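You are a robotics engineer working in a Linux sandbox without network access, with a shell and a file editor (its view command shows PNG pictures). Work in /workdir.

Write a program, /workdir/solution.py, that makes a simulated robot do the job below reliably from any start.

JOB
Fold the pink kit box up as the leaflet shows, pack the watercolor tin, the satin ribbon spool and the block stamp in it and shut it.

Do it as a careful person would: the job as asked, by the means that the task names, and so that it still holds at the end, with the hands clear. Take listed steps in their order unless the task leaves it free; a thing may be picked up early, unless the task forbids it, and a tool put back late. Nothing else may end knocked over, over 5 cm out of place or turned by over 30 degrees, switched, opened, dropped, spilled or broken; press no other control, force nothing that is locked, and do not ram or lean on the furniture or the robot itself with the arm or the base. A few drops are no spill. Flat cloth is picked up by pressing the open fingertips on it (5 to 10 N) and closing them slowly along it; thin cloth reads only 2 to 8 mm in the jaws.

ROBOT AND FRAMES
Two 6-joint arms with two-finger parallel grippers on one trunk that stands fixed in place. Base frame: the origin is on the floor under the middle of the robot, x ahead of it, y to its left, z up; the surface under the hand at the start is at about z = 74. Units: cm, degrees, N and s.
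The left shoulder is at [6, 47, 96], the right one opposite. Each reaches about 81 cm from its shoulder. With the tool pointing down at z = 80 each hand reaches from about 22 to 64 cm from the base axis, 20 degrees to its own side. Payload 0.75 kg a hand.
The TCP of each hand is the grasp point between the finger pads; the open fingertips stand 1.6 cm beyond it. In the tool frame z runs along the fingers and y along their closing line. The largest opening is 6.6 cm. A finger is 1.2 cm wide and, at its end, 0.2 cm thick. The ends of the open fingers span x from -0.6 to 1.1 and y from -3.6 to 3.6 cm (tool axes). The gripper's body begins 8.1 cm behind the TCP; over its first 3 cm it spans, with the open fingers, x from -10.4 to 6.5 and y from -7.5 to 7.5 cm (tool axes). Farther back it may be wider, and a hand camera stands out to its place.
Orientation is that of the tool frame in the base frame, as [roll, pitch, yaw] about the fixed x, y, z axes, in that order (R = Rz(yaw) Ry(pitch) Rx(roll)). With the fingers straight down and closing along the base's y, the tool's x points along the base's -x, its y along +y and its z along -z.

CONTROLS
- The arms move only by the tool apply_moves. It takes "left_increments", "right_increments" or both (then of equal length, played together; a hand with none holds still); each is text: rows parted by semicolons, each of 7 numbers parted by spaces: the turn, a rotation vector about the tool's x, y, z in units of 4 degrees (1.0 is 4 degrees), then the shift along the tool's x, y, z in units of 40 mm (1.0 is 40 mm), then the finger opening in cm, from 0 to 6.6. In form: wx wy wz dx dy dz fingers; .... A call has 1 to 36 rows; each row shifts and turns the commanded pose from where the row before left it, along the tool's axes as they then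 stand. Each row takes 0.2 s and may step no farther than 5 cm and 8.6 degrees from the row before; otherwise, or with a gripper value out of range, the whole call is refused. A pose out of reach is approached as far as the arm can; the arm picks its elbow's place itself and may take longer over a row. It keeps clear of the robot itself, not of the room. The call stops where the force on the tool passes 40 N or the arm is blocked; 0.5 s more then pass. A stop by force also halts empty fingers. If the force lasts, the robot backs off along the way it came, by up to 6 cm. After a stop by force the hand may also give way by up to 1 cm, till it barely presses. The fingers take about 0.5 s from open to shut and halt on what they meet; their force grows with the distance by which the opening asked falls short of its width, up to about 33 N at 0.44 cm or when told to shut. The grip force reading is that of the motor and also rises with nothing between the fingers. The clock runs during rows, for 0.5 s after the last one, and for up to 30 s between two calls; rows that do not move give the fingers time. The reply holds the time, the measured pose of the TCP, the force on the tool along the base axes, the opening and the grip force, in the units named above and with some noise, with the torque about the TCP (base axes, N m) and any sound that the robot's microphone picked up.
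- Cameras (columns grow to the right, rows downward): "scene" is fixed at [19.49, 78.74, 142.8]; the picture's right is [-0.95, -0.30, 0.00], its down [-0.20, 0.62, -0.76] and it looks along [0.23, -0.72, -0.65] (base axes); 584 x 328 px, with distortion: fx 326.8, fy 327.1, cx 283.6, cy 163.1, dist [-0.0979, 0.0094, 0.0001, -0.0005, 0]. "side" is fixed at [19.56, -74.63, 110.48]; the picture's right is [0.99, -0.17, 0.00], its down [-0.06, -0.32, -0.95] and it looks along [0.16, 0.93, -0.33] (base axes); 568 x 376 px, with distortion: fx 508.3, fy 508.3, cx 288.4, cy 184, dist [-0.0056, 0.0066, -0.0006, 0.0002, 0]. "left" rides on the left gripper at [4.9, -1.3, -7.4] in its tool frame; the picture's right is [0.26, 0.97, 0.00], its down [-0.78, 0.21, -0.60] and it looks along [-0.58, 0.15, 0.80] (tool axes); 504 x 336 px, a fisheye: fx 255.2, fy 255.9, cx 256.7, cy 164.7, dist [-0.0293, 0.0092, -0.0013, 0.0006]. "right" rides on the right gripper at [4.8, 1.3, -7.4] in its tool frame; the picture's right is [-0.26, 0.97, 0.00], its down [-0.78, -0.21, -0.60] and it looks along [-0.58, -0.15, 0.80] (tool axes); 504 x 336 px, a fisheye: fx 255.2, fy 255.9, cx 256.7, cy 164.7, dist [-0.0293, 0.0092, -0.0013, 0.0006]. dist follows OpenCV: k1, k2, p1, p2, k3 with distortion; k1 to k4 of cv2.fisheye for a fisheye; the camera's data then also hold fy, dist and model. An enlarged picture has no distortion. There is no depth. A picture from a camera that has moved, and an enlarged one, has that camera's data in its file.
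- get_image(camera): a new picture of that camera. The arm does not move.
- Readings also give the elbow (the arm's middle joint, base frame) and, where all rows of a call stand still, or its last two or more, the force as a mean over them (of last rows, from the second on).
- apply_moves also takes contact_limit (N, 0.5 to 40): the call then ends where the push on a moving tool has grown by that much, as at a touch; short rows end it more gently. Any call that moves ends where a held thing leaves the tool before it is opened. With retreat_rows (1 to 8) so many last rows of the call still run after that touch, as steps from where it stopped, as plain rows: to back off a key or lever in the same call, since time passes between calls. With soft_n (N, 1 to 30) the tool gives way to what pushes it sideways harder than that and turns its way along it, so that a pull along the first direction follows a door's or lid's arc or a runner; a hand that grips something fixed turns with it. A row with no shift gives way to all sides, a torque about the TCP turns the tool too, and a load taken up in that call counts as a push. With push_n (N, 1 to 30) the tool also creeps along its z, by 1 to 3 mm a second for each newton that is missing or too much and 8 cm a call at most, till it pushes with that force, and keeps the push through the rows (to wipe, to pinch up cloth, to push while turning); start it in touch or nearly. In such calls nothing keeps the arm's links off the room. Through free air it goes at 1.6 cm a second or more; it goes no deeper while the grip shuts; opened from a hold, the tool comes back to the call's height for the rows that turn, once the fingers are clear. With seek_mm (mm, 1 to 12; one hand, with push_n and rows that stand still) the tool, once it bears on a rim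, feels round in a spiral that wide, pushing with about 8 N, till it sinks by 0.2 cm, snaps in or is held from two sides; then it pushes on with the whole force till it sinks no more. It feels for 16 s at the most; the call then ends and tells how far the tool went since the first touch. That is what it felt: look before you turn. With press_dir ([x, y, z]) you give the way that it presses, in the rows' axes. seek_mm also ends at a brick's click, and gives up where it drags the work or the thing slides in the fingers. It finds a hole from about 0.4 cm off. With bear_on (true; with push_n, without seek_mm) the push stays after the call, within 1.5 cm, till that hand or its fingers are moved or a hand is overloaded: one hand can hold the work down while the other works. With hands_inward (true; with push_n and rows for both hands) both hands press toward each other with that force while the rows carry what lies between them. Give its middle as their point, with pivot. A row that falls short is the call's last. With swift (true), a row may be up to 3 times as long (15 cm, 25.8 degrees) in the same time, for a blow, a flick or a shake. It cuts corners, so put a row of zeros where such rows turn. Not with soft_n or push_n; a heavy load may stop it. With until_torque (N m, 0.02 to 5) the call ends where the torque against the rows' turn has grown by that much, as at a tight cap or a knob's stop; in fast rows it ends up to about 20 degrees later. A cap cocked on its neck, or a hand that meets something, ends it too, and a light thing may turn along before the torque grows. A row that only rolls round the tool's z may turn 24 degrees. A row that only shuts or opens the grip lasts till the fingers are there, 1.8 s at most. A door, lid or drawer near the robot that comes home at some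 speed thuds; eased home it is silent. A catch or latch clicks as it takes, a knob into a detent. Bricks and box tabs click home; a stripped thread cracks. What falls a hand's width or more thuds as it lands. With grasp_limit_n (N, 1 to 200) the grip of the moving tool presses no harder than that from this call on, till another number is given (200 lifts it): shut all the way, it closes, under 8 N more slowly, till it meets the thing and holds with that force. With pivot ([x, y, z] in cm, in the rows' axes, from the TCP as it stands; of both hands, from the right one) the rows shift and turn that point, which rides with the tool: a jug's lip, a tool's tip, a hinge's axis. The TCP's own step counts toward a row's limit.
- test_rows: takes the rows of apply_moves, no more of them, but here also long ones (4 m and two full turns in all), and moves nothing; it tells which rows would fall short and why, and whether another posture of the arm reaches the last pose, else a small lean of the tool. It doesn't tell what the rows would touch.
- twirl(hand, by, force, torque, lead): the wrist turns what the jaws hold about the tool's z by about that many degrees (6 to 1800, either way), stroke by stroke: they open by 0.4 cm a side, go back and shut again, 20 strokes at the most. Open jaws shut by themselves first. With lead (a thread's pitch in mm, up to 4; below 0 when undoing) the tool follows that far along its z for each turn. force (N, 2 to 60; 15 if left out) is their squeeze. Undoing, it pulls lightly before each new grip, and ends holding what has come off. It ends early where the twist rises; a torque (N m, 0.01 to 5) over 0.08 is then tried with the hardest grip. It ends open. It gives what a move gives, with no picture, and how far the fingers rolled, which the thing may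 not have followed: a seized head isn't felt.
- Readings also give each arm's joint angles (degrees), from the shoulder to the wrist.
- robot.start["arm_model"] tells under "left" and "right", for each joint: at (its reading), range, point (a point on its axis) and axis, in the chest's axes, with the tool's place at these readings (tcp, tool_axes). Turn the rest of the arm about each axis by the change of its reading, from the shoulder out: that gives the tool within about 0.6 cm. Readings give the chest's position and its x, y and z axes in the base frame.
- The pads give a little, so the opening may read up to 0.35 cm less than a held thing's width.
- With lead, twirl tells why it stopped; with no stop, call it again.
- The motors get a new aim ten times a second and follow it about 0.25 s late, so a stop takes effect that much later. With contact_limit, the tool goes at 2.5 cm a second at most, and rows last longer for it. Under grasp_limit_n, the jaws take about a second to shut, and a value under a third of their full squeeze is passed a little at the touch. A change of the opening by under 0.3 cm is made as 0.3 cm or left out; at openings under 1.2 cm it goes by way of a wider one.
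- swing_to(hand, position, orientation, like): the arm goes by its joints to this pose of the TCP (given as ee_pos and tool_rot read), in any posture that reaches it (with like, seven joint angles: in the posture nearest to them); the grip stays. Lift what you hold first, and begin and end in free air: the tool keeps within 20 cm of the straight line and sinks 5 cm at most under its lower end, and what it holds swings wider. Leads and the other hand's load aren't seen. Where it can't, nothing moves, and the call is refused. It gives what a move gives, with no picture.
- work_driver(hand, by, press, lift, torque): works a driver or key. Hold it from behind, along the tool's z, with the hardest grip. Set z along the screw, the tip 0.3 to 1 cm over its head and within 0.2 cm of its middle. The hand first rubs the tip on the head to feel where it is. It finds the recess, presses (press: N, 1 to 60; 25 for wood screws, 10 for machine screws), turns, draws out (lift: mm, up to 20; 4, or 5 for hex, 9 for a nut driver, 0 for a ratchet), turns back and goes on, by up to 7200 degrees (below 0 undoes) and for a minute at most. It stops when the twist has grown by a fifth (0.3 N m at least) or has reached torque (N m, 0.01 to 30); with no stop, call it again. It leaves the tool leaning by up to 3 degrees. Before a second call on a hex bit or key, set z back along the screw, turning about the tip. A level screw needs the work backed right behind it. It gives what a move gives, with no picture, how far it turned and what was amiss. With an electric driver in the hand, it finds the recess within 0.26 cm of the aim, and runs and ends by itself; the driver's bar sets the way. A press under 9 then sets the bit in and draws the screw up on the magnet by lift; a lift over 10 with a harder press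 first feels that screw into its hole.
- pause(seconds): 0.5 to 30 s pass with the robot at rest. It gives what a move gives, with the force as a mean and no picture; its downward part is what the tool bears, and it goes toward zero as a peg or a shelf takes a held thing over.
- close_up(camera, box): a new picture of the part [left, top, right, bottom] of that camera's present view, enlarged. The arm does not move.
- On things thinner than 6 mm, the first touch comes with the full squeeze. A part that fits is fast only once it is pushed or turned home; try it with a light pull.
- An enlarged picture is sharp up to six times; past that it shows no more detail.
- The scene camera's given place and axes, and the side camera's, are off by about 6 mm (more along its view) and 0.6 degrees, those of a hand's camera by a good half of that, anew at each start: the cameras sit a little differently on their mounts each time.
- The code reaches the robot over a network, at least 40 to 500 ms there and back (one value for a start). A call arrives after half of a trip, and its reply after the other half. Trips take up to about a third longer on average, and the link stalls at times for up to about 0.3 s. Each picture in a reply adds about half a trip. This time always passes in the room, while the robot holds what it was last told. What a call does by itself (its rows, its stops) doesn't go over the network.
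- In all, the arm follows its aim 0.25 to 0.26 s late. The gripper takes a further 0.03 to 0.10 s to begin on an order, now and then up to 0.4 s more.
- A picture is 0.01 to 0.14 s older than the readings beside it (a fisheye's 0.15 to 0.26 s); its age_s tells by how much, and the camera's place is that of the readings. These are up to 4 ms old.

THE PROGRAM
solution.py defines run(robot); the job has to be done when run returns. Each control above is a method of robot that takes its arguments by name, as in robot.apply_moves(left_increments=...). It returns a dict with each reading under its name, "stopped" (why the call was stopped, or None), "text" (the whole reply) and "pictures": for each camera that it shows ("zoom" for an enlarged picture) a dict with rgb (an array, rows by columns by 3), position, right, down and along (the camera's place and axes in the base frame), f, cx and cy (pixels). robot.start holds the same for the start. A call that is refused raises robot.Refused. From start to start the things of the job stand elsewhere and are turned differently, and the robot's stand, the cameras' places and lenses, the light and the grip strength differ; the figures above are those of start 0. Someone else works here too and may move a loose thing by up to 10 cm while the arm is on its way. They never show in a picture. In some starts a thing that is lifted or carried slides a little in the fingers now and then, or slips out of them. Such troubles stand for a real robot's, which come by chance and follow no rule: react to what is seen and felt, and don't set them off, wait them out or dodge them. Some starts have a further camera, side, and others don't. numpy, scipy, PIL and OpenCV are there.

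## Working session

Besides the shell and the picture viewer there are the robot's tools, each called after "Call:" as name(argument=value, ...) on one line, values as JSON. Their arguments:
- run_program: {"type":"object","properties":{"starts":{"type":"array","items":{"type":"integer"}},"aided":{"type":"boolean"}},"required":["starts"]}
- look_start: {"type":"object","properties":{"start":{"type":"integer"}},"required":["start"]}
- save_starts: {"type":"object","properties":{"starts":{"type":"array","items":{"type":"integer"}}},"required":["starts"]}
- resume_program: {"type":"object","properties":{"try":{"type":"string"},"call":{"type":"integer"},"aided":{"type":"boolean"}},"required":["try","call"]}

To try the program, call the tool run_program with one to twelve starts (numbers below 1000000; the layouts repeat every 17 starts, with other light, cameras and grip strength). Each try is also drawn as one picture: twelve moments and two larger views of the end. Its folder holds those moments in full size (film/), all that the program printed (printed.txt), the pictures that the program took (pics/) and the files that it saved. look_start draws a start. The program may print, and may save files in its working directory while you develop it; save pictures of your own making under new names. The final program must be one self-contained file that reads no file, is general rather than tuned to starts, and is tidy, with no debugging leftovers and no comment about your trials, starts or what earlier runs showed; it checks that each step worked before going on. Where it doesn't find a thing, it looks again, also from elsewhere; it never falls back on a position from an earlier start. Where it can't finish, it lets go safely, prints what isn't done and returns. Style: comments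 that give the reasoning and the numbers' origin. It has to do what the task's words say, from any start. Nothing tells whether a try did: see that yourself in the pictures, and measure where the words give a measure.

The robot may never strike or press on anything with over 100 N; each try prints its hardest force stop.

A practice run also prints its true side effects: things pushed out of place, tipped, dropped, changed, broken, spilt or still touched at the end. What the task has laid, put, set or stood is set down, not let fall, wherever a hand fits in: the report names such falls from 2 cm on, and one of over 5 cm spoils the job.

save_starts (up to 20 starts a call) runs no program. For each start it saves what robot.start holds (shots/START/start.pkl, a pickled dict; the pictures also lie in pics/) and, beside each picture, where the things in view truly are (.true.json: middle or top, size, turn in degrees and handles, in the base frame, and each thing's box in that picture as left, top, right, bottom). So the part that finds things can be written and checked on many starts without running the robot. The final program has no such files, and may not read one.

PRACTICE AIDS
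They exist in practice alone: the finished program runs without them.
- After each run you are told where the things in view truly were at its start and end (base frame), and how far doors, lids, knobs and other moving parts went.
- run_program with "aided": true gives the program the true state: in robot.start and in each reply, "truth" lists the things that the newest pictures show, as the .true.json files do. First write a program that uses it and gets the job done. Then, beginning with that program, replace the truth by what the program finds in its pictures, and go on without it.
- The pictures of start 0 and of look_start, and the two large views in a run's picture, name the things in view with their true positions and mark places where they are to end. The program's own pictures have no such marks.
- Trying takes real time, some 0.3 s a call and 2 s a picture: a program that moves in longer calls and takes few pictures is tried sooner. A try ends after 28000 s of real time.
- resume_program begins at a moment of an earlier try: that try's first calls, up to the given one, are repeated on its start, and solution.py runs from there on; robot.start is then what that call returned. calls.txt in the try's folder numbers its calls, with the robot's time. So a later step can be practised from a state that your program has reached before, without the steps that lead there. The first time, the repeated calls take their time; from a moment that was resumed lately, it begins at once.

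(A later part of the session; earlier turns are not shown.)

Call:
run_program(starts=[272,273,276,277,279,280,282,283,285,286,287,291])

```text
start 272: the program ran to its end; ended at 1054 s after 489 calls; force stops 0; side effects: none; picture: runs/100_start272/film.png
truly, at the start (base frame, cm): pink kit box middle [34.3, 12.3, 74.1], turned 0.0 degrees; watercolor tin middle [30.4, -16.0, 74.8], turned 59.0 degrees; pink kit box inside top [34.3, 12.5, 74.3], turned 0.0 degrees; satin ribbon spool middle [50.9, -9.7, 74.8], turned -133.0 degrees; block stamp middle [52.4, -24.3, 74.8], turned -85.0 degrees; pink kit box back wall middle [34.3, 23.1, 74.1], turned to -0.0 degrees (shut 90.0, open 0.0); pink kit box left side middle [22.5, 12.3, 74.1], turned to -0.0 degrees (shut 90.0, open 0.0); pink kit box left back ear middle [22.5, 22.6, 74.1], turned to 0.0 degrees (shut 90.0, open 0.0); pink kit box front wall middle [34.3, 1.5, 74.1], turned to -0.0 degrees (shut 90.0, open 0.0); pink kit box inner wall middle [34.3, -5.5, 74.1], turned to -0.0 degrees (shut 90.0, open 0.0); pink kit box right side middle [46.1, 12.3, 74.1], turned to -0.0 degrees (shut 90.0, open 0.0); pink kit box left front ear middle [22.5, 2.0, 74.1], turned to -0.0 degrees (shut 90.0, open 0.0); pink kit box right back ear middle [46.1, 22.6, 74.1], turned to 0.0 degrees (shut 90.0, open 0.0); pink kit box wall top middle [34.3, -2.0, 74.1], turned to -0.0 degrees (shut 90.0, open 0.0); pink kit box right front ear middle [46.1, 2.0, 74.1], turned to -0.0 degrees (shut 90.0, open 0.0); pink kit box lid middle [34.3, 33.4, 74.1], turned to -0.0 degrees (shut 90.0, open 0.0)
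truly, at the end (base frame, cm): pink kit box middle [39.3, -3.6, 74.1], turned 1.0 degrees; watercolor tin middle [36.6, -3.6, 75.1], turned 91.0 degrees; pink kit box inside top [39.3, -3.5, 74.3], turned 1.0 degrees; satin ribbon spool middle [42.3, -0.4, 75.1], turned -63.0 degrees; block stamp middle [42.6, -6.3, 75.1], turned -90.0 degrees; pink kit box wall top middle [39.4, -11.0, 80.5], turned to 81.3 degrees (shut 90.0, open 0.0); pink kit box left front ear middle [33.8, -11.1, 77.3], turned to 89.6 degrees (shut 90.0, open 0.0); pink kit box front wall middle [39.4, -11.3, 77.3], turned to 89.6 degrees (shut 90.0, open 0.0); pink kit box inner wall middle [39.4, -10.6, 77.4], turned to 98.0 degrees (shut 90.0, open 0.0); pink kit box lid flap middle [39.4, -10.1, 77.7], turned to 87.6 degrees (shut 90.0, open 0.0); pink kit box right front ear middle [45.1, -10.9, 77.3], turned to 89.6 degrees (shut 90.0, open 0.0); pink kit box lid middle [39.3, -2.9, 80.4], turned to 92.3 degrees (shut 90.0, open 0.0); pink kit box left lid wing middle [31.3, -3.4, 78.0], turned to 95.5 degrees (shut 90.0, open 0.0); pink kit box left side middle [30.7, -3.8, 77.3], turned to 90.7 degrees (shut 90.0, open 0.0); pink kit box right lid wing middle [47.2, -3.1, 78.0], turned to 96.4 degrees (shut 90.0, open 0.0); pink kit box right side middle [48.0, -3.5, 77.3], turned to 90.1 degrees (shut 90.0, open 0.0)
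truly, parts that move: pink kit box back wall turns from 90 (shut) to 0 (open) degrees: -0 at the start, -1.9 to 90.4 on the way, 88 at the end; pink kit box left side turns from 90 (shut) to 0 (open) degrees: -0 at the start, -0 to 160.2 on the way, 90.7 at the end; pink kit box left back ear turns from 90 (shut) to 0 (open) degrees: 0 at the start, -74.9 to 154.4 on the way, 89.5 at the end; pink kit box front wall turns from 90 (shut) to 0 (open) degrees: -0 at the start, -0.1 to 90.5 on the way, 89.6 at the end; pink kit box inner wall turns from 90 (shut) to 0 (open) degrees: -0 at the start, -0 to 110.7 on the way, 98 at the end; pink kit box right side turns from 90 (shut) to 0 (open) degrees: -0 at the start, -0 to 160.6 on the way, 90.1 at the end; pink kit box left front ear turns from 90 (shut) to 0 (open) degrees: -0 at the start, -75.2 to 150.5 on the way, 89.6 at the end; pink kit box right back ear turns from 90 (shut) to 0 (open) degrees: 0 at the start, -75.7 to 152 on the way, 89.5 at the end
Trouble: the fold sideR does not stay
The box is packed and shut.

start 273: the program ran to its end; ended at 937 s after 445 calls; force stops 0; side effects: none; picture: runs/100_start273/film.png
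truly, at the start (base frame, cm): pink kit box middle [37.3, 11.4, 74.1], turned -25.0 degrees; watercolor tin middle [34.4, -20.7, 74.8], turned 73.0 degrees; pink kit box inside top [37.4, 11.6, 74.3], turned -25.0 degrees; satin ribbon spool middle [57.6, -26.6, 74.8], turned 1.0 degrees; block stamp middle [44.9, -19.6, 74.8], turned 173.0 degrees; pink kit box left side middle [26.6, 16.4, 74.1], turned to -0.0 degrees (shut 90.0, open 0.0); pink kit box front wall middle [32.8, 1.6, 74.1], turned to -0.0 degrees (shut 90.0, open 0.0); pink kit box left front ear middle [22.3, 7.0, 74.1], turned to -0.0 degrees (shut 90.0, open 0.0); pink kit box wall top middle [31.3, -1.6, 74.1], turned to -0.0 degrees (shut 90.0, open 0.0); pink kit box back wall middle [41.8, 21.3, 74.1], turned to -0.0 degrees (shut 90.0, open 0.0); pink kit box left back ear middle [30.9, 25.7, 74.1], turned to 0.0 degrees (shut 90.0, open 0.0); pink kit box right side middle [48.0, 6.5, 74.1], turned to -0.0 degrees (shut 90.0, open 0.0); pink kit box inner wall middle [29.9, -4.7, 74.1], turned to -0.0 degrees (shut 90.0, open 0.0); pink kit box right front ear middle [43.7, -2.8, 74.1], turned to -0.0 degrees (shut 90.0, open 0.0); pink kit box right back ear middle [52.3, 15.8, 74.1], turned to 0.0 degrees (shut 90.0, open 0.0); pink kit box lid middle [46.1, 30.6, 74.1], turned to -0.0 degrees (shut 90.0, open 0.0)
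truly, at the end (base frame, cm): pink kit box middle [39.0, -3.2, 74.1], turned 1.0 degrees; watercolor tin middle [36.2, -3.1, 75.1], turned 91.0 degrees; pink kit box inside top [39.0, -3.0, 74.3], turned 1.0 degrees; satin ribbon spool middle [41.7, 0.5, 75.1], turned 72.0 degrees; block stamp middle [41.9, -5.8, 75.1], turned -89.0 degrees; pink kit box wall top middle [39.1, -10.5, 80.5], turned to 84.0 degrees (shut 90.0, open 0.0); pink kit box left front ear middle [33.4, -10.7, 77.3], turned to 89.6 degrees (shut 90.0, open 0.0); pink kit box front wall middle [39.1, -10.9, 77.3], turned to 89.6 degrees (shut 90.0, open 0.0); pink kit box inner wall middle [39.1, -10.2, 77.4], turned to 95.3 degrees (shut 90.0, open 0.0); pink kit box lid flap middle [39.1, -9.7, 77.3], turned to 86.3 degrees (shut 90.0, open 0.0); pink kit box right front ear middle [44.8, -10.4, 77.3], turned to 89.6 degrees (shut 90.0, open 0.0); pink kit box lid middle [38.9, -2.5, 80.2], turned to 93.6 degrees (shut 90.0, open 0.0); pink kit box left lid wing middle [31.0, -2.9, 77.9], turned to 95.3 degrees (shut 90.0, open 0.0); pink kit box left side middle [30.3, -3.4, 77.3], turned to 89.8 degrees (shut 90.0, open 0.0); pink kit box right lid wing middle [46.9, -2.6, 77.9], turned to 95.5 degrees (shut 90.0, open 0.0); pink kit box right side middle [47.6, -3.0, 77.3], turned to 90.5 degrees (shut 90.0, open 0.0)
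truly, parts that move: pink kit box left side turns from 90 (shut) to 0 (open) degrees: -0 at the start, -0 to 160.3 on the way, 89.8 at the end; pink kit box front wall turns from 90 (shut) to 0 (open) degrees: -0 at the start, -0 to 90.6 on the way, 89.6 at the end; pink kit box left front ear turns from 90 (shut) to 0 (open) degrees: -0 at the start, -75.6 to 152.3 on the way, 89.6 at the end; pink kit box wall top turns from 90 (shut) to 0 (open) degrees: -0 at the start, -0 to 96.9 on the way, 84 at the end; pink kit box back wall turns from 90 (shut) to 0 (open) degrees: -0 at the start, -2 to 90.4 on the way, 88.1 at the end; pink kit box left back ear turns from 90 (shut) to 0 (open) degrees: 0 at the start, -73.1 to 147.7 on the way, 89.5 at the end; pink kit box right side turns from 90 (shut) to 0 (open) degrees: -0 at the start, -0 to 160.7 on the way, 90.5 at the end; pink kit box inner wall turns from 90 (shut) to 0 (open) degrees: -0 at the start, -0 to 109.9 on the way, 95.3 at the end
The box is packed and shut.

start 276: the program ran to its end; ended at 875 s after 418 calls; force stops 0; side effects: none; picture: runs/100_start276/film.png
truly, at the start (base frame, cm): pink kit box middle [40.0, 17.1, 74.1], turned -1.0 degrees; watercolor tin middle [35.5, -28.4, 74.8], turned -122.0 degrees; pink kit box inside top [40.0, 17.3, 74.3], turned -1.0 degrees; satin ribbon spool middle [40.8, -12.3, 74.8], turned 35.0 degrees; block stamp middle [59.0, -21.4, 74.8], turned 18.0 degrees; pink kit box left side middle [28.2, 17.3, 74.1], turned to -0.0 degrees (shut 90.0, open 0.0); pink kit box left front ear middle [28.0, 7.1, 74.1], turned to -0.0 degrees (shut 90.0, open 0.0); pink kit box front wall middle [39.8, 6.3, 74.1], turned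 to -0.0 degrees (shut 90.0, open 0.0); pink kit box left back ear middle [28.4, 27.6, 74.1], turned to 0.0 degrees (shut 90.0, open 0.0); pink kit box wall top middle [39.7, 2.8, 74.1], turned to -0.0 degrees (shut 90.0, open 0.0); pink kit box back wall middle [40.2, 27.9, 74.1], turned to -0.0 degrees (shut 90.0, open 0.0); pink kit box inner wall middle [39.7, -0.6, 74.1], turned to -0.0 degrees (shut 90.0, open 0.0); pink kit box right side middle [51.8, 16.9, 74.1], turned to -0.0 degrees (shut 90.0, open 0.0); pink kit box right front ear middle [51.6, 6.6, 74.1], turned to -0.0 degrees (shut 90.0, open 0.0); pink kit box left lid wing middle [29.8, 38.8, 74.1], turned to 0.0 degrees (shut 90.0, open 0.0); pink kit box right back ear middle [52.0, 27.2, 74.1], turned to 0.0 degrees (shut 90.0, open 0.0)
truly, at the end (base frame, cm): pink kit box middle [38.9, -3.3, 74.1], turned 1.0 degrees; watercolor tin middle [36.3, -3.2, 75.1], turned -89.0 degrees; pink kit box inside top [38.9, -3.1, 74.3], turned 1.0 degrees; satin ribbon spool middle [41.8, 0.1, 75.1], turned 106.0 degrees; block stamp middle [42.2, -5.8, 75.1], turned 91.0 degrees; pink kit box wall top middle [39.1, -10.6, 80.5], turned to 87.0 degrees (shut 90.0, open 0.0); pink kit box left front ear middle [33.4, -10.7, 77.3], turned to 89.6 degrees (shut 90.0, open 0.0); pink kit box front wall middle [39.1, -11.0, 77.3], turned to 89.6 degrees (shut 90.0, open 0.0); pink kit box inner wall middle [39.1, -10.3, 77.4], turned to 92.3 degrees (shut 90.0, open 0.0); pink kit box lid flap middle [39.0, -9.8, 77.7], turned to 87.6 degrees (shut 90.0, open 0.0); pink kit box right front ear middle [44.7, -10.5, 77.2], turned to 89.6 degrees (shut 90.0, open 0.0); pink kit box lid middle [38.9, -2.6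, 80.4], turned to 92.3 degrees (shut 90.0, open 0.0); pink kit box left lid wing middle [30.9, -3.1, 78.0], turned to 95.4 degrees (shut 90.0, open 0.0); pink kit box left side middle [30.3, -3.5, 77.3], turned to 90.4 degrees (shut 90.0, open 0.0); pink kit box right lid wing middle [46.9, -2.8, 78.0], turned to 94.1 degrees (shut 90.0, open 0.0); pink kit box right side middle [47.5, -3.1, 77.3], turned to 91.1 degrees (shut 90.0, open 0.0)
truly, parts that move: pink kit box left side turns from 90 (shut) to 0 (open) degrees: -0 at the start, -0 to 160.1 on the way, 90.4 at the end; pink kit box left front ear turns from 90 (shut) to 0 (open) degrees: -0 at the start, -74.8 to 151.3 on the way, 89.6 at the end; pink kit box front wall turns from 90 (shut) to 0 (open) degrees: -0 at the start, -0.1 to 90.5 on the way, 89.6 at the end; pink kit box left back ear turns from 90 (shut) to 0 (open) degrees: 0 at the start, -74.4 to 150.6 on the way, 89.5 at the end; pink kit box wall top turns from 90 (shut) to 0 (open) degrees: -0 at the start, -0 to 97.1 on the way, 87 at the end; pink kit box back wall turns from 90 (shut) to 0 (open) degrees: -0 at the start, -1.9 to 90.4 on the way, 88 at the end; pink kit box inner wall turns from 90 (shut) to 0 (open) degrees: -0 at the start, -0 to 110.3 on the way, 92.3 at the end; pink kit box right side turns from 90 (shut) to 0 (open) degrees: -0 at the start, -0 to 160.6 on the way, 91.1 at the end
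The box is packed and shut.

start 277: the program ran to its end; ended at 980 s after 470 calls; force stops 0; side effects: none; picture: runs/100_start277/film.png
truly, at the start (base frame, cm): pink kit box middle [38.0, 11.0, 74.1], turned 1.0 degrees; watercolor tin middle [38.4, -21.9, 74.8], turned 172.0 degrees; pink kit box inside top [38.0, 11.2, 74.3], turned 1.0 degrees; satin ribbon spool middle [53.6, -11.0, 74.8], turned -19.0 degrees; block stamp middle [56.0, -22.8, 74.8], turned -151.0 degrees; pink kit box left side middle [26.2, 10.8, 74.1], turned to -0.0 degrees (shut 90.0, open 0.0); pink kit box inner wall middle [38.3, -6.8, 74.1], turned to -0.0 degrees (shut 90.0, open 0.0); pink kit box back wall middle [37.8, 21.8, 74.1], turned to -0.0 degrees (shut 90.0, open 0.0); pink kit box left back ear middle [26.0, 21.0, 74.1], turned to 0.0 degrees (shut 90.0, open 0.0); pink kit box wall top middle [38.3, -3.3, 74.1], turned to -0.0 degrees (shut 90.0, open 0.0); pink kit box front wall middle [38.2, 0.2, 74.1], turned to -0.0 degrees (shut 90.0, open 0.0); pink kit box left front ear middle [26.4, 0.5, 74.1], turned to -0.0 degrees (shut 90.0, open 0.0); pink kit box right side middle [49.8, 11.2, 74.1], turned to -0.0 degrees (shut 90.0, open 0.0); pink kit box right back ear middle [49.6, 21.5, 74.1], turned to 0.0 degrees (shut 90.0, open 0.0); pink kit box right front ear middle [50.0, 1.0, 74.1], turned to -0.0 degrees (shut 90.0, open 0.0); pink kit box lid middle [37.6, 32.1, 74.1], turned to 0.0 degrees (shut 90.0, open 0.0)
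truly, at the end (base frame, cm): pink kit box middle [39.5, -3.8, 74.1], turned 2.0 degrees; watercolor tin middle [37.2, -4.1, 75.1], turned -89.0 degrees; pink kit box inside top [39.5, -3.6, 74.3], turned 2.0 degrees; satin ribbon spool middle [42.5, 0.3, 75.1], turned 57.0 degrees; block stamp middle [43.0, -6.4, 75.1], turned -88.0 degrees; pink kit box wall top middle [39.8, -11.1, 80.5], turned to 87.3 degrees (shut 90.0, open 0.0); pink kit box left front ear middle [34.1, -11.3, 77.2], turned to 89.6 degrees (shut 90.0, open 0.0); pink kit box front wall middle [39.8, -11.4, 77.3], turned to 89.6 degrees (shut 90.0, open 0.0); pink kit box lid flap middle [39.7, -10.3, 77.7], turned to 87.7 degrees (shut 90.0, open 0.0); pink kit box inner wall middle [39.7, -10.7, 77.4], turned to 92.0 degrees (shut 90.0, open 0.0); pink kit box right front ear middle [45.4, -10.9, 77.3], turned to 89.6 degrees (shut 90.0, open 0.0); pink kit box lid middle [39.5, -3.0, 80.4], turned to 92.1 degrees (shut 90.0, open 0.0); pink kit box left lid wing middle [31.6, -3.6, 78.1], turned to 96.8 degrees (shut 90.0, open 0.0); pink kit box left side middle [31.0, -4.0, 77.3], turned to 91.2 degrees (shut 90.0, open 0.0); pink kit box right lid wing middle [47.3, -3.2, 78.1], turned to 100.9 degrees (shut 90.0, open 0.0); pink kit box right side middle [48.1, -3.5, 77.3], turned to 90.7 degrees (shut 90.0, open 0.0)
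truly, parts that move: pink kit box left side turns from 90 (shut) to 0 (open) degrees: -0 at the start, -0 to 160.4 on the way, 91.2 at the end; pink kit box inner wall turns from 90 (shut) to 0 (open) degrees: -0 at the start, -0 to 109.5 on the way, 92 at the end; pink kit box back wall turns from 90 (shut) to 0 (open) degrees: -0 at the start, -1.8 to 90.4 on the way, 88 at the end; pink kit box left back ear turns from 90 (shut) to 0 (open) degrees: 0 at the start, -73.5 to 152.7 on the way, 89.5 at the end; pink kit box wall top turns from 90 (shut) to 0 (open) degrees: -0 at the start, -0 to 97.2 on the way, 87.3 at the end; pink kit box front wall turns from 90 (shut) to 0 (open) degrees: -0 at the start, -0.1 to 90.5 on the way, 89.6 at the end; pink kit box left front ear turns from 90 (shut) to 0 (open) degrees: -0 at the start, -75.8 to 153.2 on the way, 89.6 at the end; pink kit box right side turns from 90 (shut) to 0 (open) degrees: -0 at the start, -0 to 160.7 on the way, 90.7 at the end
The box is packed and shut.

start 279: the program ran to its end; ended at 932 s after 429 calls; force stops 1, the hardest at 40 N; side effects: none; picture: runs/100_start279/film.png
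truly, at the start (base frame, cm): pink kit box middle [41.5, 5.9, 74.1], turned 18.0 degrees; watercolor tin middle [62.1, -23.8, 74.8], turned 171.0 degrees; pink kit box inside top [41.4, 6.0, 74.3], turned 18.0 degrees; satin ribbon spool middle [41.2, -23.2, 74.8], turned 92.0 degrees; block stamp middle [38.3, -32.3, 74.8], turned -90.0 degrees; pink kit box left side middle [30.2, 2.2, 74.1], turned to -0.0 degrees (shut 90.0, open 0.0); pink kit box left front ear middle [33.4, -7.6, 74.1], turned to -0.0 degrees (shut 90.0, open 0.0); pink kit box front wall middle [44.8, -4.4, 74.1], turned to -0.0 degrees (shut 90.0, open 0.0); pink kit box left back ear middle [27.1, 12.0, 74.1], turned to 0.0 degrees (shut 90.0, open 0.0); pink kit box back wall middle [38.1, 16.2, 74.1], turned to -0.0 degrees (shut 90.0, open 0.0); pink kit box wall top middle [45.9, -7.8, 74.1], turned to -0.0 degrees (shut 90.0, open 0.0); pink kit box inner wall middle [47.0, -11.0, 74.1], turned to -0.0 degrees (shut 90.0, open 0.0); pink kit box right side middle [52.7, 9.5, 74.1], turned to -0.0 degrees (shut 90.0, open 0.0); pink kit box right front ear middle [55.9, -0.3, 74.1], turned to -0.0 degrees (shut 90.0, open 0.0); pink kit box right back ear middle [49.5, 19.3, 74.1], turned to 0.0 degrees (shut 90.0, open 0.0); pink kit box left lid wing middle [24.8, 23.0, 74.1], turned to 0.0 degrees (shut 90.0, open 0.0)
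truly, at the end (base frame, cm): pink kit box middle [39.2, -4.1, 74.1], turned 1.0 degrees; watercolor tin middle [36.8, -4.0, 75.1], turned -89.0 degrees; pink kit box inside top [39.2, -3.9, 74.3], turned 1.0 degrees; satin ribbon spool middle [42.0, -0.5, 75.1], turned -37.0 degrees; block stamp middle [42.5, -6.6, 75.1], turned 91.0 degrees; pink kit box wall top middle [39.3, -11.5, 80.5], turned to 86.2 degrees (shut 90.0, open 0.0); pink kit box left front ear middle [33.7, -11.5, 77.3], turned to 89.6 degrees (shut 90.0, open 0.0); pink kit box front wall middle [39.3, -11.8, 77.3], turned to 89.6 degrees (shut 90.0, open 0.0); pink kit box inner wall middle [39.3, -11.1, 77.4], turned to 93.2 degrees (shut 90.0, open 0.0); pink kit box lid flap middle [39.3, -10.6, 77.5], turned to 86.8 degrees (shut 90.0, open 0.0); pink kit box right front ear middle [45.0, -11.4, 77.3], turned to 89.6 degrees (shut 90.0, open 0.0); pink kit box lid middle [39.2, -3.4, 80.3], turned to 93.1 degrees (shut 90.0, open 0.0); pink kit box left lid wing middle [31.2, -3.8, 77.9], turned to 94.9 degrees (shut 90.0, open 0.0); pink kit box left side middle [30.6, -4.2, 77.3], turned to 90.8 degrees (shut 90.0, open 0.0); pink kit box right lid wing middle [47.2, -3.6, 77.9], turned to 94.9 degrees (shut 90.0, open 0.0); pink kit box right side middle [47.8, -4.0, 77.3], turned to 90.8 degrees (shut 90.0, open 0.0)
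truly, parts that move: pink kit box left side turns from 90 (shut) to 0 (open) degrees: -0 at the start, -0 to 160.1 on the way, 90.8 at the end; pink kit box left front ear turns from 90 (shut) to 0 (open) degrees: -0 at the start, -74.8 to 156.4 on the way, 89.6 at the end; pink kit box front wall turns from 90 (shut) to 0 (open) degrees: -0 at the start, -0.1 to 90.6 on the way, 89.6 at the end; pink kit box left back ear turns from 90 (shut) to 0 (open) degrees: 0 at the start, -74.6 to 154.5 on the way, 89.5 at the end; pink kit box back wall turns from 90 (shut) to 0 (open) degrees: -0 at the start, -1.8 to 90.4 on the way, 88.1 at the end; pink kit box wall top turns from 90 (shut) to 0 (open) degrees: -0 at the start, -0.1 to 98 on the way, 86.2 at the end; pink kit box inner wall turns from 90 (shut) to 0 (open) degrees: -0 at the start, -0 to 109.8 on the way, 93.2 at the end; pink kit box right side turns from 90 (shut) to 0 (open) degrees: -0 at the start, -0 to 160.6 on the way, 90.8 at the end
Trouble: a move was stopped: stopped in row 4 (right hand): the force on the tool passed its limit at 40 N (the readings are from after the stop); the commanded pose is now the measured one
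The box is packed and shut.

start 280: the program ran to its end; ended at 657 s after 376 calls; force stops 4, the hardest at 40 N; side effects: none; picture: runs/100_start280/film.png
truly, at the start (base frame, cm): pink kit box middle [44.2, 10.5, 74.1], turned -7.0 degrees; watercolor tin middle [56.1, -33.9, 74.8], turned -48.0 degrees; pink kit box inside top [44.2, 10.7, 74.3], turned -7.0 degrees; satin ribbon spool middle [58.5, -19.9, 74.8], turned -115.0 degrees; block stamp middle [41.5, -21.3, 74.8], turned 42.0 degrees; pink kit box left side middle [32.4, 12.0, 74.1], turned to -0.0 degrees (shut 90.0, open 0.0); pink kit box left front ear middle [31.1, 1.9, 74.1], turned to -0.0 degrees (shut 90.0, open 0.0); pink kit box front wall middle [42.8, -0.2, 74.1], turned to -0.0 degrees (shut 90.0, open 0.0); pink kit box wall top middle [42.3, -3.7, 74.1], turned to -0.0 degrees (shut 90.0, open 0.0); pink kit box left back ear middle [33.8, 22.2, 74.1], turned to 0.0 degrees (shut 90.0, open 0.0); pink kit box inner wall middle [41.9, -7.1, 74.1], turned to -0.0 degrees (shut 90.0, open 0.0); pink kit box back wall middle [45.5, 21.3, 74.1], turned to -0.0 degrees (shut 90.0, open 0.0); pink kit box right side middle [55.9, 9.0, 74.1], turned to -0.0 degrees (shut 90.0, open 0.0); pink kit box right front ear middle [54.5, -1.2, 74.1], turned to -0.0 degrees (shut 90.0, open 0.0); pink kit box right back ear middle [57.2, 19.2, 74.1], turned to 0.0 degrees (shut 90.0, open 0.0); pink kit box left lid wing middle [36.4, 33.2, 74.1], turned to 0.0 degrees (shut 90.0, open 0.0)
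truly, at the end (base frame, cm): pink kit box middle [40.8, 8.3, 74.2], turned -3.0 degrees; watercolor tin middle [56.1, -33.9, 74.8], turned -48.0 degrees; pink kit box inside top [40.8, 8.4, 74.3], turned -3.0 degrees; satin ribbon spool middle [58.5, -19.9, 74.8], turned -115.0 degrees; block stamp middle [47.4, -24.2, 74.8], turned 30.0 degrees; pink kit box left lid wing middle [31.3, 30.3, 74.2], turned to 0.0 degrees (shut 90.0, open 0.0); pink kit box lid middle [41.8, 29.4, 74.1], turned to 0.0 degrees (shut 90.0, open 0.0); pink kit box left back ear middle [29.7, 19.1, 75.1], turned to -0.1 degrees (shut 90.0, open 0.0); pink kit box back wall middle [41.3, 19.1, 74.2], turned to -0.0 degrees (shut 90.0, open 0.0); pink kit box lid flap middle [42.3, 39.2, 74.2], turned to 0.1 degrees (shut 90.0, open 0.0); pink kit box inner wall middle [39.9, -9.5, 74.2], turned to -0.0 degrees (shut 90.0, open 0.0); pink kit box wall top middle [40.0, -6.0, 74.2], turned to -0.0 degrees (shut 90.0, open 0.0); pink kit box right lid wing middle [52.4, 29.2, 74.2], turned to 0.0 degrees (shut 90.0, open 0.0); pink kit box left side middle [29.1, 8.9, 75.1], turned to 17.7 degrees (shut 90.0, open 0.0); pink kit box left front ear middle [28.6, -1.4, 75.1], turned to -0.0 degrees (shut 90.0, open 0.0); pink kit box front wall middle [40.2, -2.5, 74.2], turned to 0.2 degrees (shut 90.0, open 0.0)
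truly, parts that move: pink kit box left side turns from 90 (shut) to 0 (open) degrees: -0 at the start, -0 to 41 on the way, 17.7 at the end; pink kit box left front ear turns from 90 (shut) to 0 (open) degrees: -0 at the start, -0 to -0 on the way, -0 at the end; pink kit box front wall turns from 90 (shut) to 0 (open) degrees: -0 at the start, -0 to 0.4 on the way, 0.2 at the end; pink kit box wall top turns from 90 (shut) to 0 (open) degrees: -0 at the start, -0.1 to -0 on the way, -0 at the end; pink kit box left back ear turns from 90 (shut) to 0 (open) degrees: 0 at the start, -0.1 to 0 on the way, -0.1 at the end; pink kit box inner wall turns from 90 (shut) to 0 (open) degrees: -0 at the start, -0 to 0.1 on the way, -0 at the end; pink kit box back wall turns from 90 (shut) to 0 (open) degrees: -0 at the start, -0 to -0 on the way, -0 at the end; pink kit box right side turns from 90 (shut) to 0 (open) degrees: -0 at the start, -0 to 38.7 on the way, 16.4 at the end
Trouble: a move was stopped: stopped in row 2 (right hand): the force on the tool passed its limit at 40 N (the readings are from after the stop); the commanded pose is now the measured one
Trouble: a move was stopped: stopped in row 6 (right hand): the force on the tool passed its limit at 40 N (the readings are from after the stop); the commanded pose is now the measured one
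Trouble: the right hand cannot reach [39.5 -5.8 77.6]
Trouble: the right hand cannot reach [38.  -6.5 77.7]
Trouble: a move was stopped: stopped in row 6 (right hand): the force on the tool passed its limit at 40 N (the readings are from after the stop); the commanded pose is now the measured one
Trouble: a move was stopped: stopped in row 6 (right hand): the force on the tool passed its limit at 40 N (the readings are from after the stop); the commanded pose is now the measured one
Not done: break the creases; fold the sides up; fold the front ears in; roll the front wall in; fold the back ears in; bend the wings and the flap; crease the wings; raise the back wall; pack the things; shut the lid

start 282: the program ran to its end; ended at 1015 s after 485 calls; force stops 0; side effects: none; picture: runs/100_start282/film.png
truly, at the start (base frame, cm): pink kit box middle [41.7, 11.7, 74.1], turned -2.0 degrees; watercolor tin middle [53.8, -24.9, 74.8], turned -170.0 degrees; pink kit box inside top [41.7, 11.9, 74.3], turned -2.0 degrees; satin ribbon spool middle [57.9, -10.7, 74.8], turned 66.0 degrees; block stamp middle [38.1, -21.1, 74.8], turned -156.0 degrees; pink kit box left side middle [29.9, 12.1, 74.1], turned to -0.0 degrees (shut 90.0, open 0.0); pink kit box left front ear middle [29.6, 1.8, 74.1], turned to -0.0 degrees (shut 90.0, open 0.0); pink kit box front wall middle [41.4, 0.9, 74.1], turned to -0.0 degrees (shut 90.0, open 0.0); pink kit box wall top middle [41.3, -2.6, 74.1], turned to -0.0 degrees (shut 90.0, open 0.0); pink kit box left back ear middle [30.2, 22.3, 74.1], turned to 0.0 degrees (shut 90.0, open 0.0); pink kit box back wall middle [42.0, 22.6, 74.1], turned to -0.0 degrees (shut 90.0, open 0.0); pink kit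 box inner wall middle [41.2, -6.0, 74.1], turned to -0.0 degrees (shut 90.0, open 0.0); pink kit box right side middle [53.5, 11.4, 74.1], turned to -0.0 degrees (shut 90.0, open 0.0); pink kit box right front ear middle [53.2, 1.1, 74.1], turned to -0.0 degrees (shut 90.0, open 0.0); pink kit box right back ear middle [53.8, 21.7, 74.1], turned to 0.0 degrees (shut 90.0, open 0.0); pink kit box left lid wing middle [31.7, 33.5, 74.1], turned to 0.0 degrees (shut 90.0, open 0.0)
truly, at the end (base frame, cm): pink kit box middle [38.6, -4.4, 74.1], turned 0.0 degrees; pink kit box wall top middle [38.6, -11.7, 80.4], turned to 90.5 degrees (shut 90.0, open 0.0); pink kit box front wall middle [38.6, -12.1, 77.3], turned to 89.6 degrees (shut 90.0, open 0.0); pink kit box inner wall middle [38.6, -11.4, 77.3], turned to 88.8 degrees (shut 90.0, open 0.0); pink kit box lid flap middle [38.6, -10.9, 77.6], turned to 87.2 degrees (shut 90.0, open 0.0); pink kit box lid middle [38.6, -3.7, 80.4], turned to 92.7 degrees (shut 90.0, open 0.0); pink kit box left lid wing middle [30.6, -4.0, 78.0], turned to 95.9 degrees (shut 90.0, open 0.0); pink kit box left side middle [30.0, -4.4, 77.3], turned to 90.5 degrees (shut 90.0, open 0.0); pink kit box right lid wing middle [46.7, -4.0, 78.0], turned to 90.8 degrees (shut 90.0, open 0.0); pink kit box right side middle [47.2, -4.3, 77.3], turned to 91.0 degrees (shut 90.0, open 0.0); pink kit box left back ear middle [32.9, 2.9, 77.3], turned to 89.5 degrees (shut 90.0, open 0.0); pink kit box back wall middle [38.5, 3.4, 77.3], turned to 88.0 degrees (shut 90.0, open 0.0)
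truly, parts that move: pink kit box left side turns from 90 (shut) to 0 (open) degrees: -0 at the start, -0.1 to 159.8 on the way, 90.5 at the end; pink kit box left front ear turns from 90 (shut) to 0 (open) degrees: -0 at the start, -73.8 to 154.3 on the way, 89.6 at the end; pink kit box front wall turns from 90 (shut) to 0 (open) degrees: -0 at the start, -0.1 to 90.5 on the way, 89.6 at the end; pink kit box wall top turns from 90 (shut) to 0 (open) degrees: -0 at the start, -0 to 97 on the way, 90.5 at the end; pink kit box left back ear turns from 90 (shut) to 0 (open) degrees: 0 at the start, -73.7 to 150.5 on the way, 89.5 at the end; pink kit box back wall turns from 90 (shut) to 0 (open) degrees: -0 at the start, -1.8 to 90.4 on the way, 88 at the end; pink kit box inner wall turns from 90 (shut) to 0 (open) degrees: -0 at the start, -0 to 109.1 on the way, 88.8 at the end; pink kit box right side turns from 90 (shut) to 0 (open) degrees: -0 at the start, -0 to 160.2 on the way, 91 at the end
Trouble: the box cannot be made out
The box is packed and shut.

start 283: the program ran to its end; ended at 921 s after 419 calls; force stops 0; side effects: none; picture: runs/100_start283/film.png
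truly, at the start (base frame, cm): pink kit box middle [42.3, 11.1, 74.1], turned -6.0 degrees; watercolor tin middle [38.5, -15.6, 74.8], turned 76.0 degrees; pink kit box inside top [42.3, 11.3, 74.3], turned -6.0 degrees; satin ribbon spool middle [63.9, -24.2, 74.8], turned -63.0 degrees; block stamp middle [53.9, -21.4, 74.8], turned 105.0 degrees; pink kit box back wall middle [43.4, 21.9, 74.1], turned to -0.0 degrees (shut 90.0, open 0.0); pink kit box left side middle [30.5, 12.3, 74.1], turned to -0.0 degrees (shut 90.0, open 0.0); pink kit box left back ear middle [31.6, 22.5, 74.1], turned to 0.0 degrees (shut 90.0, open 0.0); pink kit box front wall middle [41.2, 0.3, 74.1], turned to -0.0 degrees (shut 90.0, open 0.0); pink kit box left front ear middle [29.5, 2.1, 74.1], turned to -0.0 degrees (shut 90.0, open 0.0); pink kit box lid middle [44.4, 32.1, 74.1], turned to 0.0 degrees (shut 90.0, open 0.0); pink kit box right side middle [54.0, 9.9, 74.1], turned to -0.0 degrees (shut 90.0, open 0.0); pink kit box right back ear middle [55.1, 20.1, 74.1], turned to 0.0 degrees (shut 90.0, open 0.0); pink kit box left lid wing middle [33.9, 33.5, 74.1], turned to 0.0 degrees (shut 90.0, open 0.0); pink kit box wall top middle [40.8, -3.1, 74.1], turned to -0.0 degrees (shut 90.0, open 0.0); pink kit box right front ear middle [53.0, -0.3, 74.1], turned to -0.0 degrees (shut 90.0, open 0.0)
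truly, at the end (base frame, cm): pink kit box middle [38.9, -3.3, 74.1], turned 0.0 degrees; watercolor tin middle [36.2, -3.5, 75.1], turned 90.0 degrees; pink kit box inside top [38.9, -3.2, 74.3], turned 0.0 degrees; satin ribbon spool middle [41.9, -0.1, 75.1], turned 6.0 degrees; block stamp middle [42.0, -6.5, 75.1], turned 90.0 degrees; pink kit box wall top middle [38.9, -10.7, 80.5], turned to 83.9 degrees (shut 90.0, open 0.0); pink kit box left front ear middle [33.2, -10.7, 77.3], turned to 89.6 degrees (shut 90.0, open 0.0); pink kit box front wall middle [38.9, -11.0, 77.3], turned to 89.6 degrees (shut 90.0, open 0.0); pink kit box inner wall middle [38.9, -10.3, 77.4], turned to 95.4 degrees (shut 90.0, open 0.0); pink kit box lid flap middle [38.9, -9.9, 77.3], turned to 86.2 degrees (shut 90.0, open 0.0); pink kit box right front ear middle [44.6, -10.6, 77.3], turned to 89.6 degrees (shut 90.0, open 0.0); pink kit box lid middle [38.9, -2.6, 80.2], turned to 93.7 degrees (shut 90.0, open 0.0); pink kit box left lid wing middle [30.9, -3.0, 77.8], turned to 96.3 degrees (shut 90.0, open 0.0); pink kit box left side middle [30.2, -3.4, 77.3], turned to 90.3 degrees (shut 90.0, open 0.0); pink kit box right lid wing middle [46.7, -2.9, 77.9], turned to 99.0 degrees (shut 90.0, open 0.0); pink kit box right side middle [47.5, -3.3, 77.3], turned to 90.1 degrees (shut 90.0, open 0.0)
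truly, parts that move: pink kit box back wall turns from 90 (shut) to 0 (open) degrees: -0 at the start, -1.9 to 90.4 on the way, 88.1 at the end; pink kit box left side turns from 90 (shut) to 0 (open) degrees: -0 at the start, -0.2 to 159.5 on the way, 90.3 at the end; pink kit box left back ear turns from 90 (shut) to 0 (open) degrees: 0 at the start, -72.7 to 149.9 on the way, 89.5 at the end; pink kit box front wall turns from 90 (shut) to 0 (open) degrees: -0 at the start, -0.1 to 90.4 on the way, 89.6 at the end; pink kit box left front ear turns from 90 (shut) to 0 (open) degrees: -0 at the start, -72.8 to 151.6 on the way, 89.6 at the end; pink kit box lid turns from 90 (shut) to 0 (open) degrees: 0 at the start, -3 to 93.7 on the way, 93.7 at the end; pink kit box right side turns from 90 (shut) to 0 (open) degrees: -0 at the start, -0 to 160.8 on the way, 90.1 at the end; pink kit box right back ear turns from 90 (shut) to 0 (open) degrees: 0 at the start, -75.1 to 149.5 on the way, 89.5 at the end
The box is packed and shut.

start 285: the program ran to its end; ended at 1011 s after 487 calls; force stops 0; side effects: none; picture: runs/100_start285/film.png
truly, at the start (base frame, cm): pink kit box middle [44.8, 33.3, 74.1], turned 11.0 degrees; watercolor tin middle [46.3, 6.8, 74.8], turned -20.0 degrees; pink kit box inside top [44.8, 33.4, 74.3], turned 11.0 degrees; satin ribbon spool middle [40.3, -7.1, 74.8], turned 91.0 degrees; block stamp middle [64.2, 12.3, 74.8], turned -129.0 degrees; pink kit box left front ear middle [35.2, 21.0, 74.1], turned to -0.0 degrees (shut 90.0, open 0.0); pink kit box left side middle [33.2, 31.1, 74.1], turned to -0.0 degrees (shut 90.0, open 0.0); pink kit box left back ear middle [31.4, 41.2, 74.1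], turned to 0.0 degrees (shut 90.0, open 0.0); pink kit box inner wall middle [48.1, 15.8, 74.1], turned to -0.0 degrees (shut 90.0, open 0.0); pink kit box back wall middle [42.8, 43.9, 74.1], turned to -0.0 degrees (shut 90.0, open 0.0); pink kit box wall top middle [47.5, 19.2, 74.1], turned to -0.0 degrees (shut 90.0, open 0.0); pink kit box front wall middle [46.9, 22.6, 74.1], turned to -0.0 degrees (shut 90.0, open 0.0); pink kit box left lid wing middle [30.5, 52.4, 74.1], turned to 0.0 degrees (shut 90.0, open 0.0); pink kit box lid middle [40.9, 54.0, 74.1], turned to 0.0 degrees (shut 90.0, open 0.0); pink kit box right side middle [56.5, 35.5, 74.1], turned to -0.0 degrees (shut 90.0, open 0.0); pink kit box right back ear middle [54.5, 45.5, 74.1], turned to 0.0 degrees (shut 90.0, open 0.0)
truly, at the end (base frame, cm): pink kit box middle [38.7, -3.3, 74.1], turned 1.0 degrees; watercolor tin middle [36.1, -3.0, 75.1], turned -89.0 degrees; pink kit box inside top [38.7, -3.1, 74.3], turned 1.0 degrees; satin ribbon spool middle [41.5, 0.2, 75.1], turned 133.0 degrees; block stamp middle [41.6, -5.9, 75.1], turned -90.0 degrees; pink kit box wall top middle [38.8, -10.6, 80.5], turned to 84.9 degrees (shut 90.0, open 0.0); pink kit box left front ear middle [33.2, -10.7, 77.2], turned to 89.6 degrees (shut 90.0, open 0.0); pink kit box front wall middle [38.8, -11.0, 77.3], turned to 89.6 degrees (shut 90.0, open 0.0); pink kit box inner wall middle [38.8, -10.3, 77.4], turned to 94.4 degrees (shut 90.0, open 0.0); pink kit box lid flap middle [38.8, -9.8, 77.6], turned to 87.1 degrees (shut 90.0, open 0.0); pink kit box right front ear middle [44.4, -10.6, 77.2], turned to 89.6 degrees (shut 90.0, open 0.0); pink kit box lid middle [38.7, -2.6, 80.3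], turned to 92.8 degrees (shut 90.0, open 0.0); pink kit box left lid wing middle [30.8, -3.0, 78.0], turned to 95.4 degrees (shut 90.0, open 0.0); pink kit box left side middle [30.1, -3.4, 77.3], turned to 91.1 degrees (shut 90.0, open 0.0); pink kit box right lid wing middle [46.6, -2.8, 78.0], turned to 97.5 degrees (shut 90.0, open 0.0); pink kit box right side middle [47.3, -3.2, 77.3], turned to 91.2 degrees (shut 90.0, open 0.0)
truly, parts that move: pink kit box left front ear turns from 90 (shut) to 0 (open) degrees: -0 at the start, -75.8 to 152 on the way, 89.6 at the end; pink kit box left side turns from 90 (shut) to 0 (open) degrees: -0 at the start, -0 to 160.4 on the way, 91.1 at the end; pink kit box left back ear turns from 90 (shut) to 0 (open) degrees: 0 at the start, -73.8 to 152 on the way, 89.5 at the end; pink kit box inner wall turns from 90 (shut) to 0 (open) degrees: -0 at the start, -0 to 109.3 on the way, 94.4 at the end; pink kit box back wall turns from 90 (shut) to 0 (open) degrees: -0 at the start, -1.9 to 90.4 on the way, 88.1 at the end; pink kit box wall top turns from 90 (shut) to 0 (open) degrees: -0 at the start, -0 to 97 on the way, 84.9 at the end; pink kit box front wall turns from 90 (shut) to 0 (open) degrees: -0 at the start, -0.1 to 90.4 on the way, 89.6 at the end; pink kit box left lid wing turns from 90 (shut) to 0 (open) degrees: 0 at the start, 0 to 161.9 on the way, 95.4 at the end
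The box is packed and shut.

start 286: the program ran to its end; ended at 1072 s after 447 calls; force stops 0; side effects: none; picture: runs/100_start286/film.png
truly, at the start (base frame, cm): pink kit box middle [45.7, 19.5, 74.1], turned 28.0 degrees; watercolor tin middle [50.4, -6.1, 74.8], turned 8.0 degrees; pink kit box inside top [45.6, 19.7, 74.3], turned 28.0 degrees; satin ribbon spool middle [57.2, -21.7, 74.8], turned 5.0 degrees; block stamp middle [42.4, -22.1, 74.8], turned -166.0 degrees; pink kit box left side middle [35.3, 13.9, 74.1], turned to -0.0 degrees (shut 90.0, open 0.0); pink kit box left front ear middle [40.2, 4.9, 74.1], turned to -0.0 degrees (shut 90.0, open 0.0); pink kit box left back ear middle [30.4, 22.9, 74.1], turned to 0.0 degrees (shut 90.0, open 0.0); pink kit box front wall middle [50.8, 10.0, 74.1], turned to -0.0 degrees (shut 90.0, open 0.0); pink kit box back wall middle [40.5, 29.0, 74.1], turned to -0.0 degrees (shut 90.0, open 0.0); pink kit box wall top middle [52.5, 6.9, 74.1], turned to -0.0 degrees (shut 90.0, open 0.0); pink kit box left lid wing middle [26.1, 33.4, 74.1], turned to 0.0 degrees (shut 90.0, open 0.0); pink kit box inner wall middle [54.1, 3.9, 74.1], turned to -0.0 degrees (shut 90.0, open 0.0); pink kit box lid middle [35.6, 38.1, 74.1], turned to -0.0 degrees (shut 90.0, open 0.0); pink kit box right side middle [56.1, 25.1, 74.1], turned to -0.0 degrees (shut 90.0, open 0.0); pink kit box right front ear middle [60.9, 16.1, 74.1], turned to -0.0 degrees (shut 90.0, open 0.0)
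truly, at the end (base frame, cm): pink kit box middle [39.8, -3.4, 74.1], turned 1.0 degrees; watercolor tin middle [37.3, -3.3, 75.1], turned 91.0 degrees; pink kit box inside top [39.8, -3.3, 74.3], turned 1.0 degrees; satin ribbon spool middle [42.6, 0.3, 75.1], turned 77.0 degrees; block stamp middle [43.1, -6.1, 75.1], turned -89.0 degrees; pink kit box wall top middle [39.9, -10.8, 80.5], turned to 84.7 degrees (shut 90.0, open 0.0); pink kit box left front ear middle [34.3, -10.9, 77.3], turned to 89.6 degrees (shut 90.0, open 0.0); pink kit box front wall middle [39.9, -11.1, 77.3], turned to 89.6 degrees (shut 90.0, open 0.0); pink kit box inner wall middle [39.9, -10.4, 77.4], turned to 94.6 degrees (shut 90.0, open 0.0); pink kit box lid flap middle [39.9, -10.0, 77.4], turned to 86.5 degrees (shut 90.0, open 0.0); pink kit box right front ear middle [45.6, -10.6, 77.2], turned to 89.6 degrees (shut 90.0, open 0.0); pink kit box lid middle [39.8, -2.7, 80.3], turned to 93.4 degrees (shut 90.0, open 0.0); pink kit box left lid wing middle [31.8, -3.2, 77.9], turned to 95.3 degrees (shut 90.0, open 0.0); pink kit box left side middle [31.2, -3.6, 77.3], turned to 90.6 degrees (shut 90.0, open 0.0); pink kit box right lid wing middle [47.7, -2.9, 77.9], turned to 96.0 degrees (shut 90.0, open 0.0); pink kit box right side middle [48.4, -3.2, 77.3], turned to 91.0 degrees (shut 90.0, open 0.0)
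truly, parts that move: pink kit box left side turns from 90 (shut) to 0 (open) degrees: -0 at the start, -0 to 159.1 on the way, 90.6 at the end; pink kit box left front ear turns from 90 (shut) to 0 (open) degrees: -0 at the start, -71.5 to 151.5 on the way, 89.6 at the end; pink kit box left back ear turns from 90 (shut) to 0 (open) degrees: 0 at the start, -71.5 to 154.2 on the way, 89.5 at the end; pink kit box front wall turns from 90 (shut) to 0 (open) degrees: -0 at the start, -0.1 to 90.5 on the way, 89.6 at the end; pink kit box back wall turns from 90 (shut) to 0 (open) degrees: -0 at the start, -1.9 to 90.4 on the way, 88.1 at the end; pink kit box wall top turns from 90 (shut) to 0 (open) degrees: -0 at the start, -0.1 to 97 on the way, 84.7 at the end; pink kit box left lid wing turns from 90 (shut) to 0 (open) degrees: 0 at the start, 0 to 161.8 on the way, 95.3 at the end; pink kit box inner wall turns from 90 (shut) to 0 (open) degrees: -0 at the start, -0 to 109.6 on the way, 94.6 at the end
The box is packed and shut.

start 287: the program ran to its end; ended at 1007 s after 467 calls; force stops 1, the hardest at 40 N; side effects: none; picture: runs/100_start287/film.png
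truly, at the start (base frame, cm): pink kit box middle [46.7, 5.1, 74.1], turned -16.0 degrees; watercolor tin middle [39.4, -32.2, 74.8], turned -132.0 degrees; pink kit box inside top [46.7, 5.3, 74.3], turned -16.0 degrees; satin ribbon spool middle [33.2, -20.2, 74.8], turned 98.0 degrees; block stamp middle [57.3, -24.4, 74.8], turned 31.0 degrees; pink kit box left side middle [35.3, 8.4, 74.1], turned to -0.0 degrees (shut 90.0, open 0.0); pink kit box left front ear middle [32.5, -1.4, 74.1], turned to -0.0 degrees (shut 90.0, open 0.0); pink kit box left back ear middle [38.2, 18.3, 74.1], turned to 0.0 degrees (shut 90.0, open 0.0); pink kit box front wall middle [43.6, -5.3, 74.1], turned to -0.0 degrees (shut 90.0, open 0.0); pink kit box inner wall middle [41.7, -11.9, 74.1], turned to -0.0 degrees (shut 90.0, open 0.0); pink kit box wall top middle [42.6, -8.6, 74.1], turned to -0.0 degrees (shut 90.0, open 0.0); pink kit box back wall middle [49.7, 15.5, 74.1], turned to -0.0 degrees (shut 90.0, open 0.0); pink kit box left lid wing middle [42.5, 28.7, 74.1], turned to 0.0 degrees (shut 90.0, open 0.0); pink kit box right side middle [58.0, 1.8, 74.1], turned to -0.0 degrees (shut 90.0, open 0.0); pink kit box right front ear middle [55.1, -8.0, 74.1], turned to -0.0 degrees (shut 90.0, open 0.0); pink kit box lid middle [52.6, 25.4, 74.1], turned to 0.0 degrees (shut 90.0, open 0.0)
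truly, at the end (base frame, cm): pink kit box middle [39.8, -3.9, 74.1], turned 0.0 degrees; watercolor tin middle [37.1, -3.7, 75.1], turned -90.0 degrees; satin ribbon spool middle [42.5, -0.2, 75.1], turned 148.0 degrees; block stamp middle [42.7, -6.8, 75.1], turned 89.0 degrees; pink kit box wall top middle [39.8, -11.3, 80.5], turned to 90.1 degrees (shut 90.0, open 0.0); pink kit box front wall middle [39.8, -11.6, 77.3], turned to 89.6 degrees (shut 90.0, open 0.0); pink kit box inner wall middle [39.8, -10.9, 77.3], turned to 89.3 degrees (shut 90.0, open 0.0); pink kit box lid flap middle [39.8, -10.4, 77.6], turned to 87.4 degrees (shut 90.0, open 0.0); pink kit box lid middle [39.8, -3.2, 80.4], turned to 92.5 degrees (shut 90.0, open 0.0); pink kit box left lid wing middle [31.8, -3.6, 78.0], turned to 96.1 degrees (shut 90.0, open 0.0); pink kit box left side middle [31.1, -4.0, 77.3], turned to 90.6 degrees (shut 90.0, open 0.0); pink kit box right lid wing middle [47.7, -3.5, 78.0], turned to 96.0 degrees (shut 90.0, open 0.0); pink kit box right side middle [48.4, -3.9, 77.3], turned to 89.7 degrees (shut 90.0, open 0.0); pink kit box left back ear middle [34.0, 3.4, 77.3], turned to 89.5 degrees (shut 90.0, open 0.0); pink kit box back wall middle [39.7, 3.9, 77.3], turned to 88.0 degrees (shut 90.0, open 0.0); pink kit box right back ear middle [45.4, 3.5, 77.3], turned to 89.5 degrees (shut 90.0, open 0.0)
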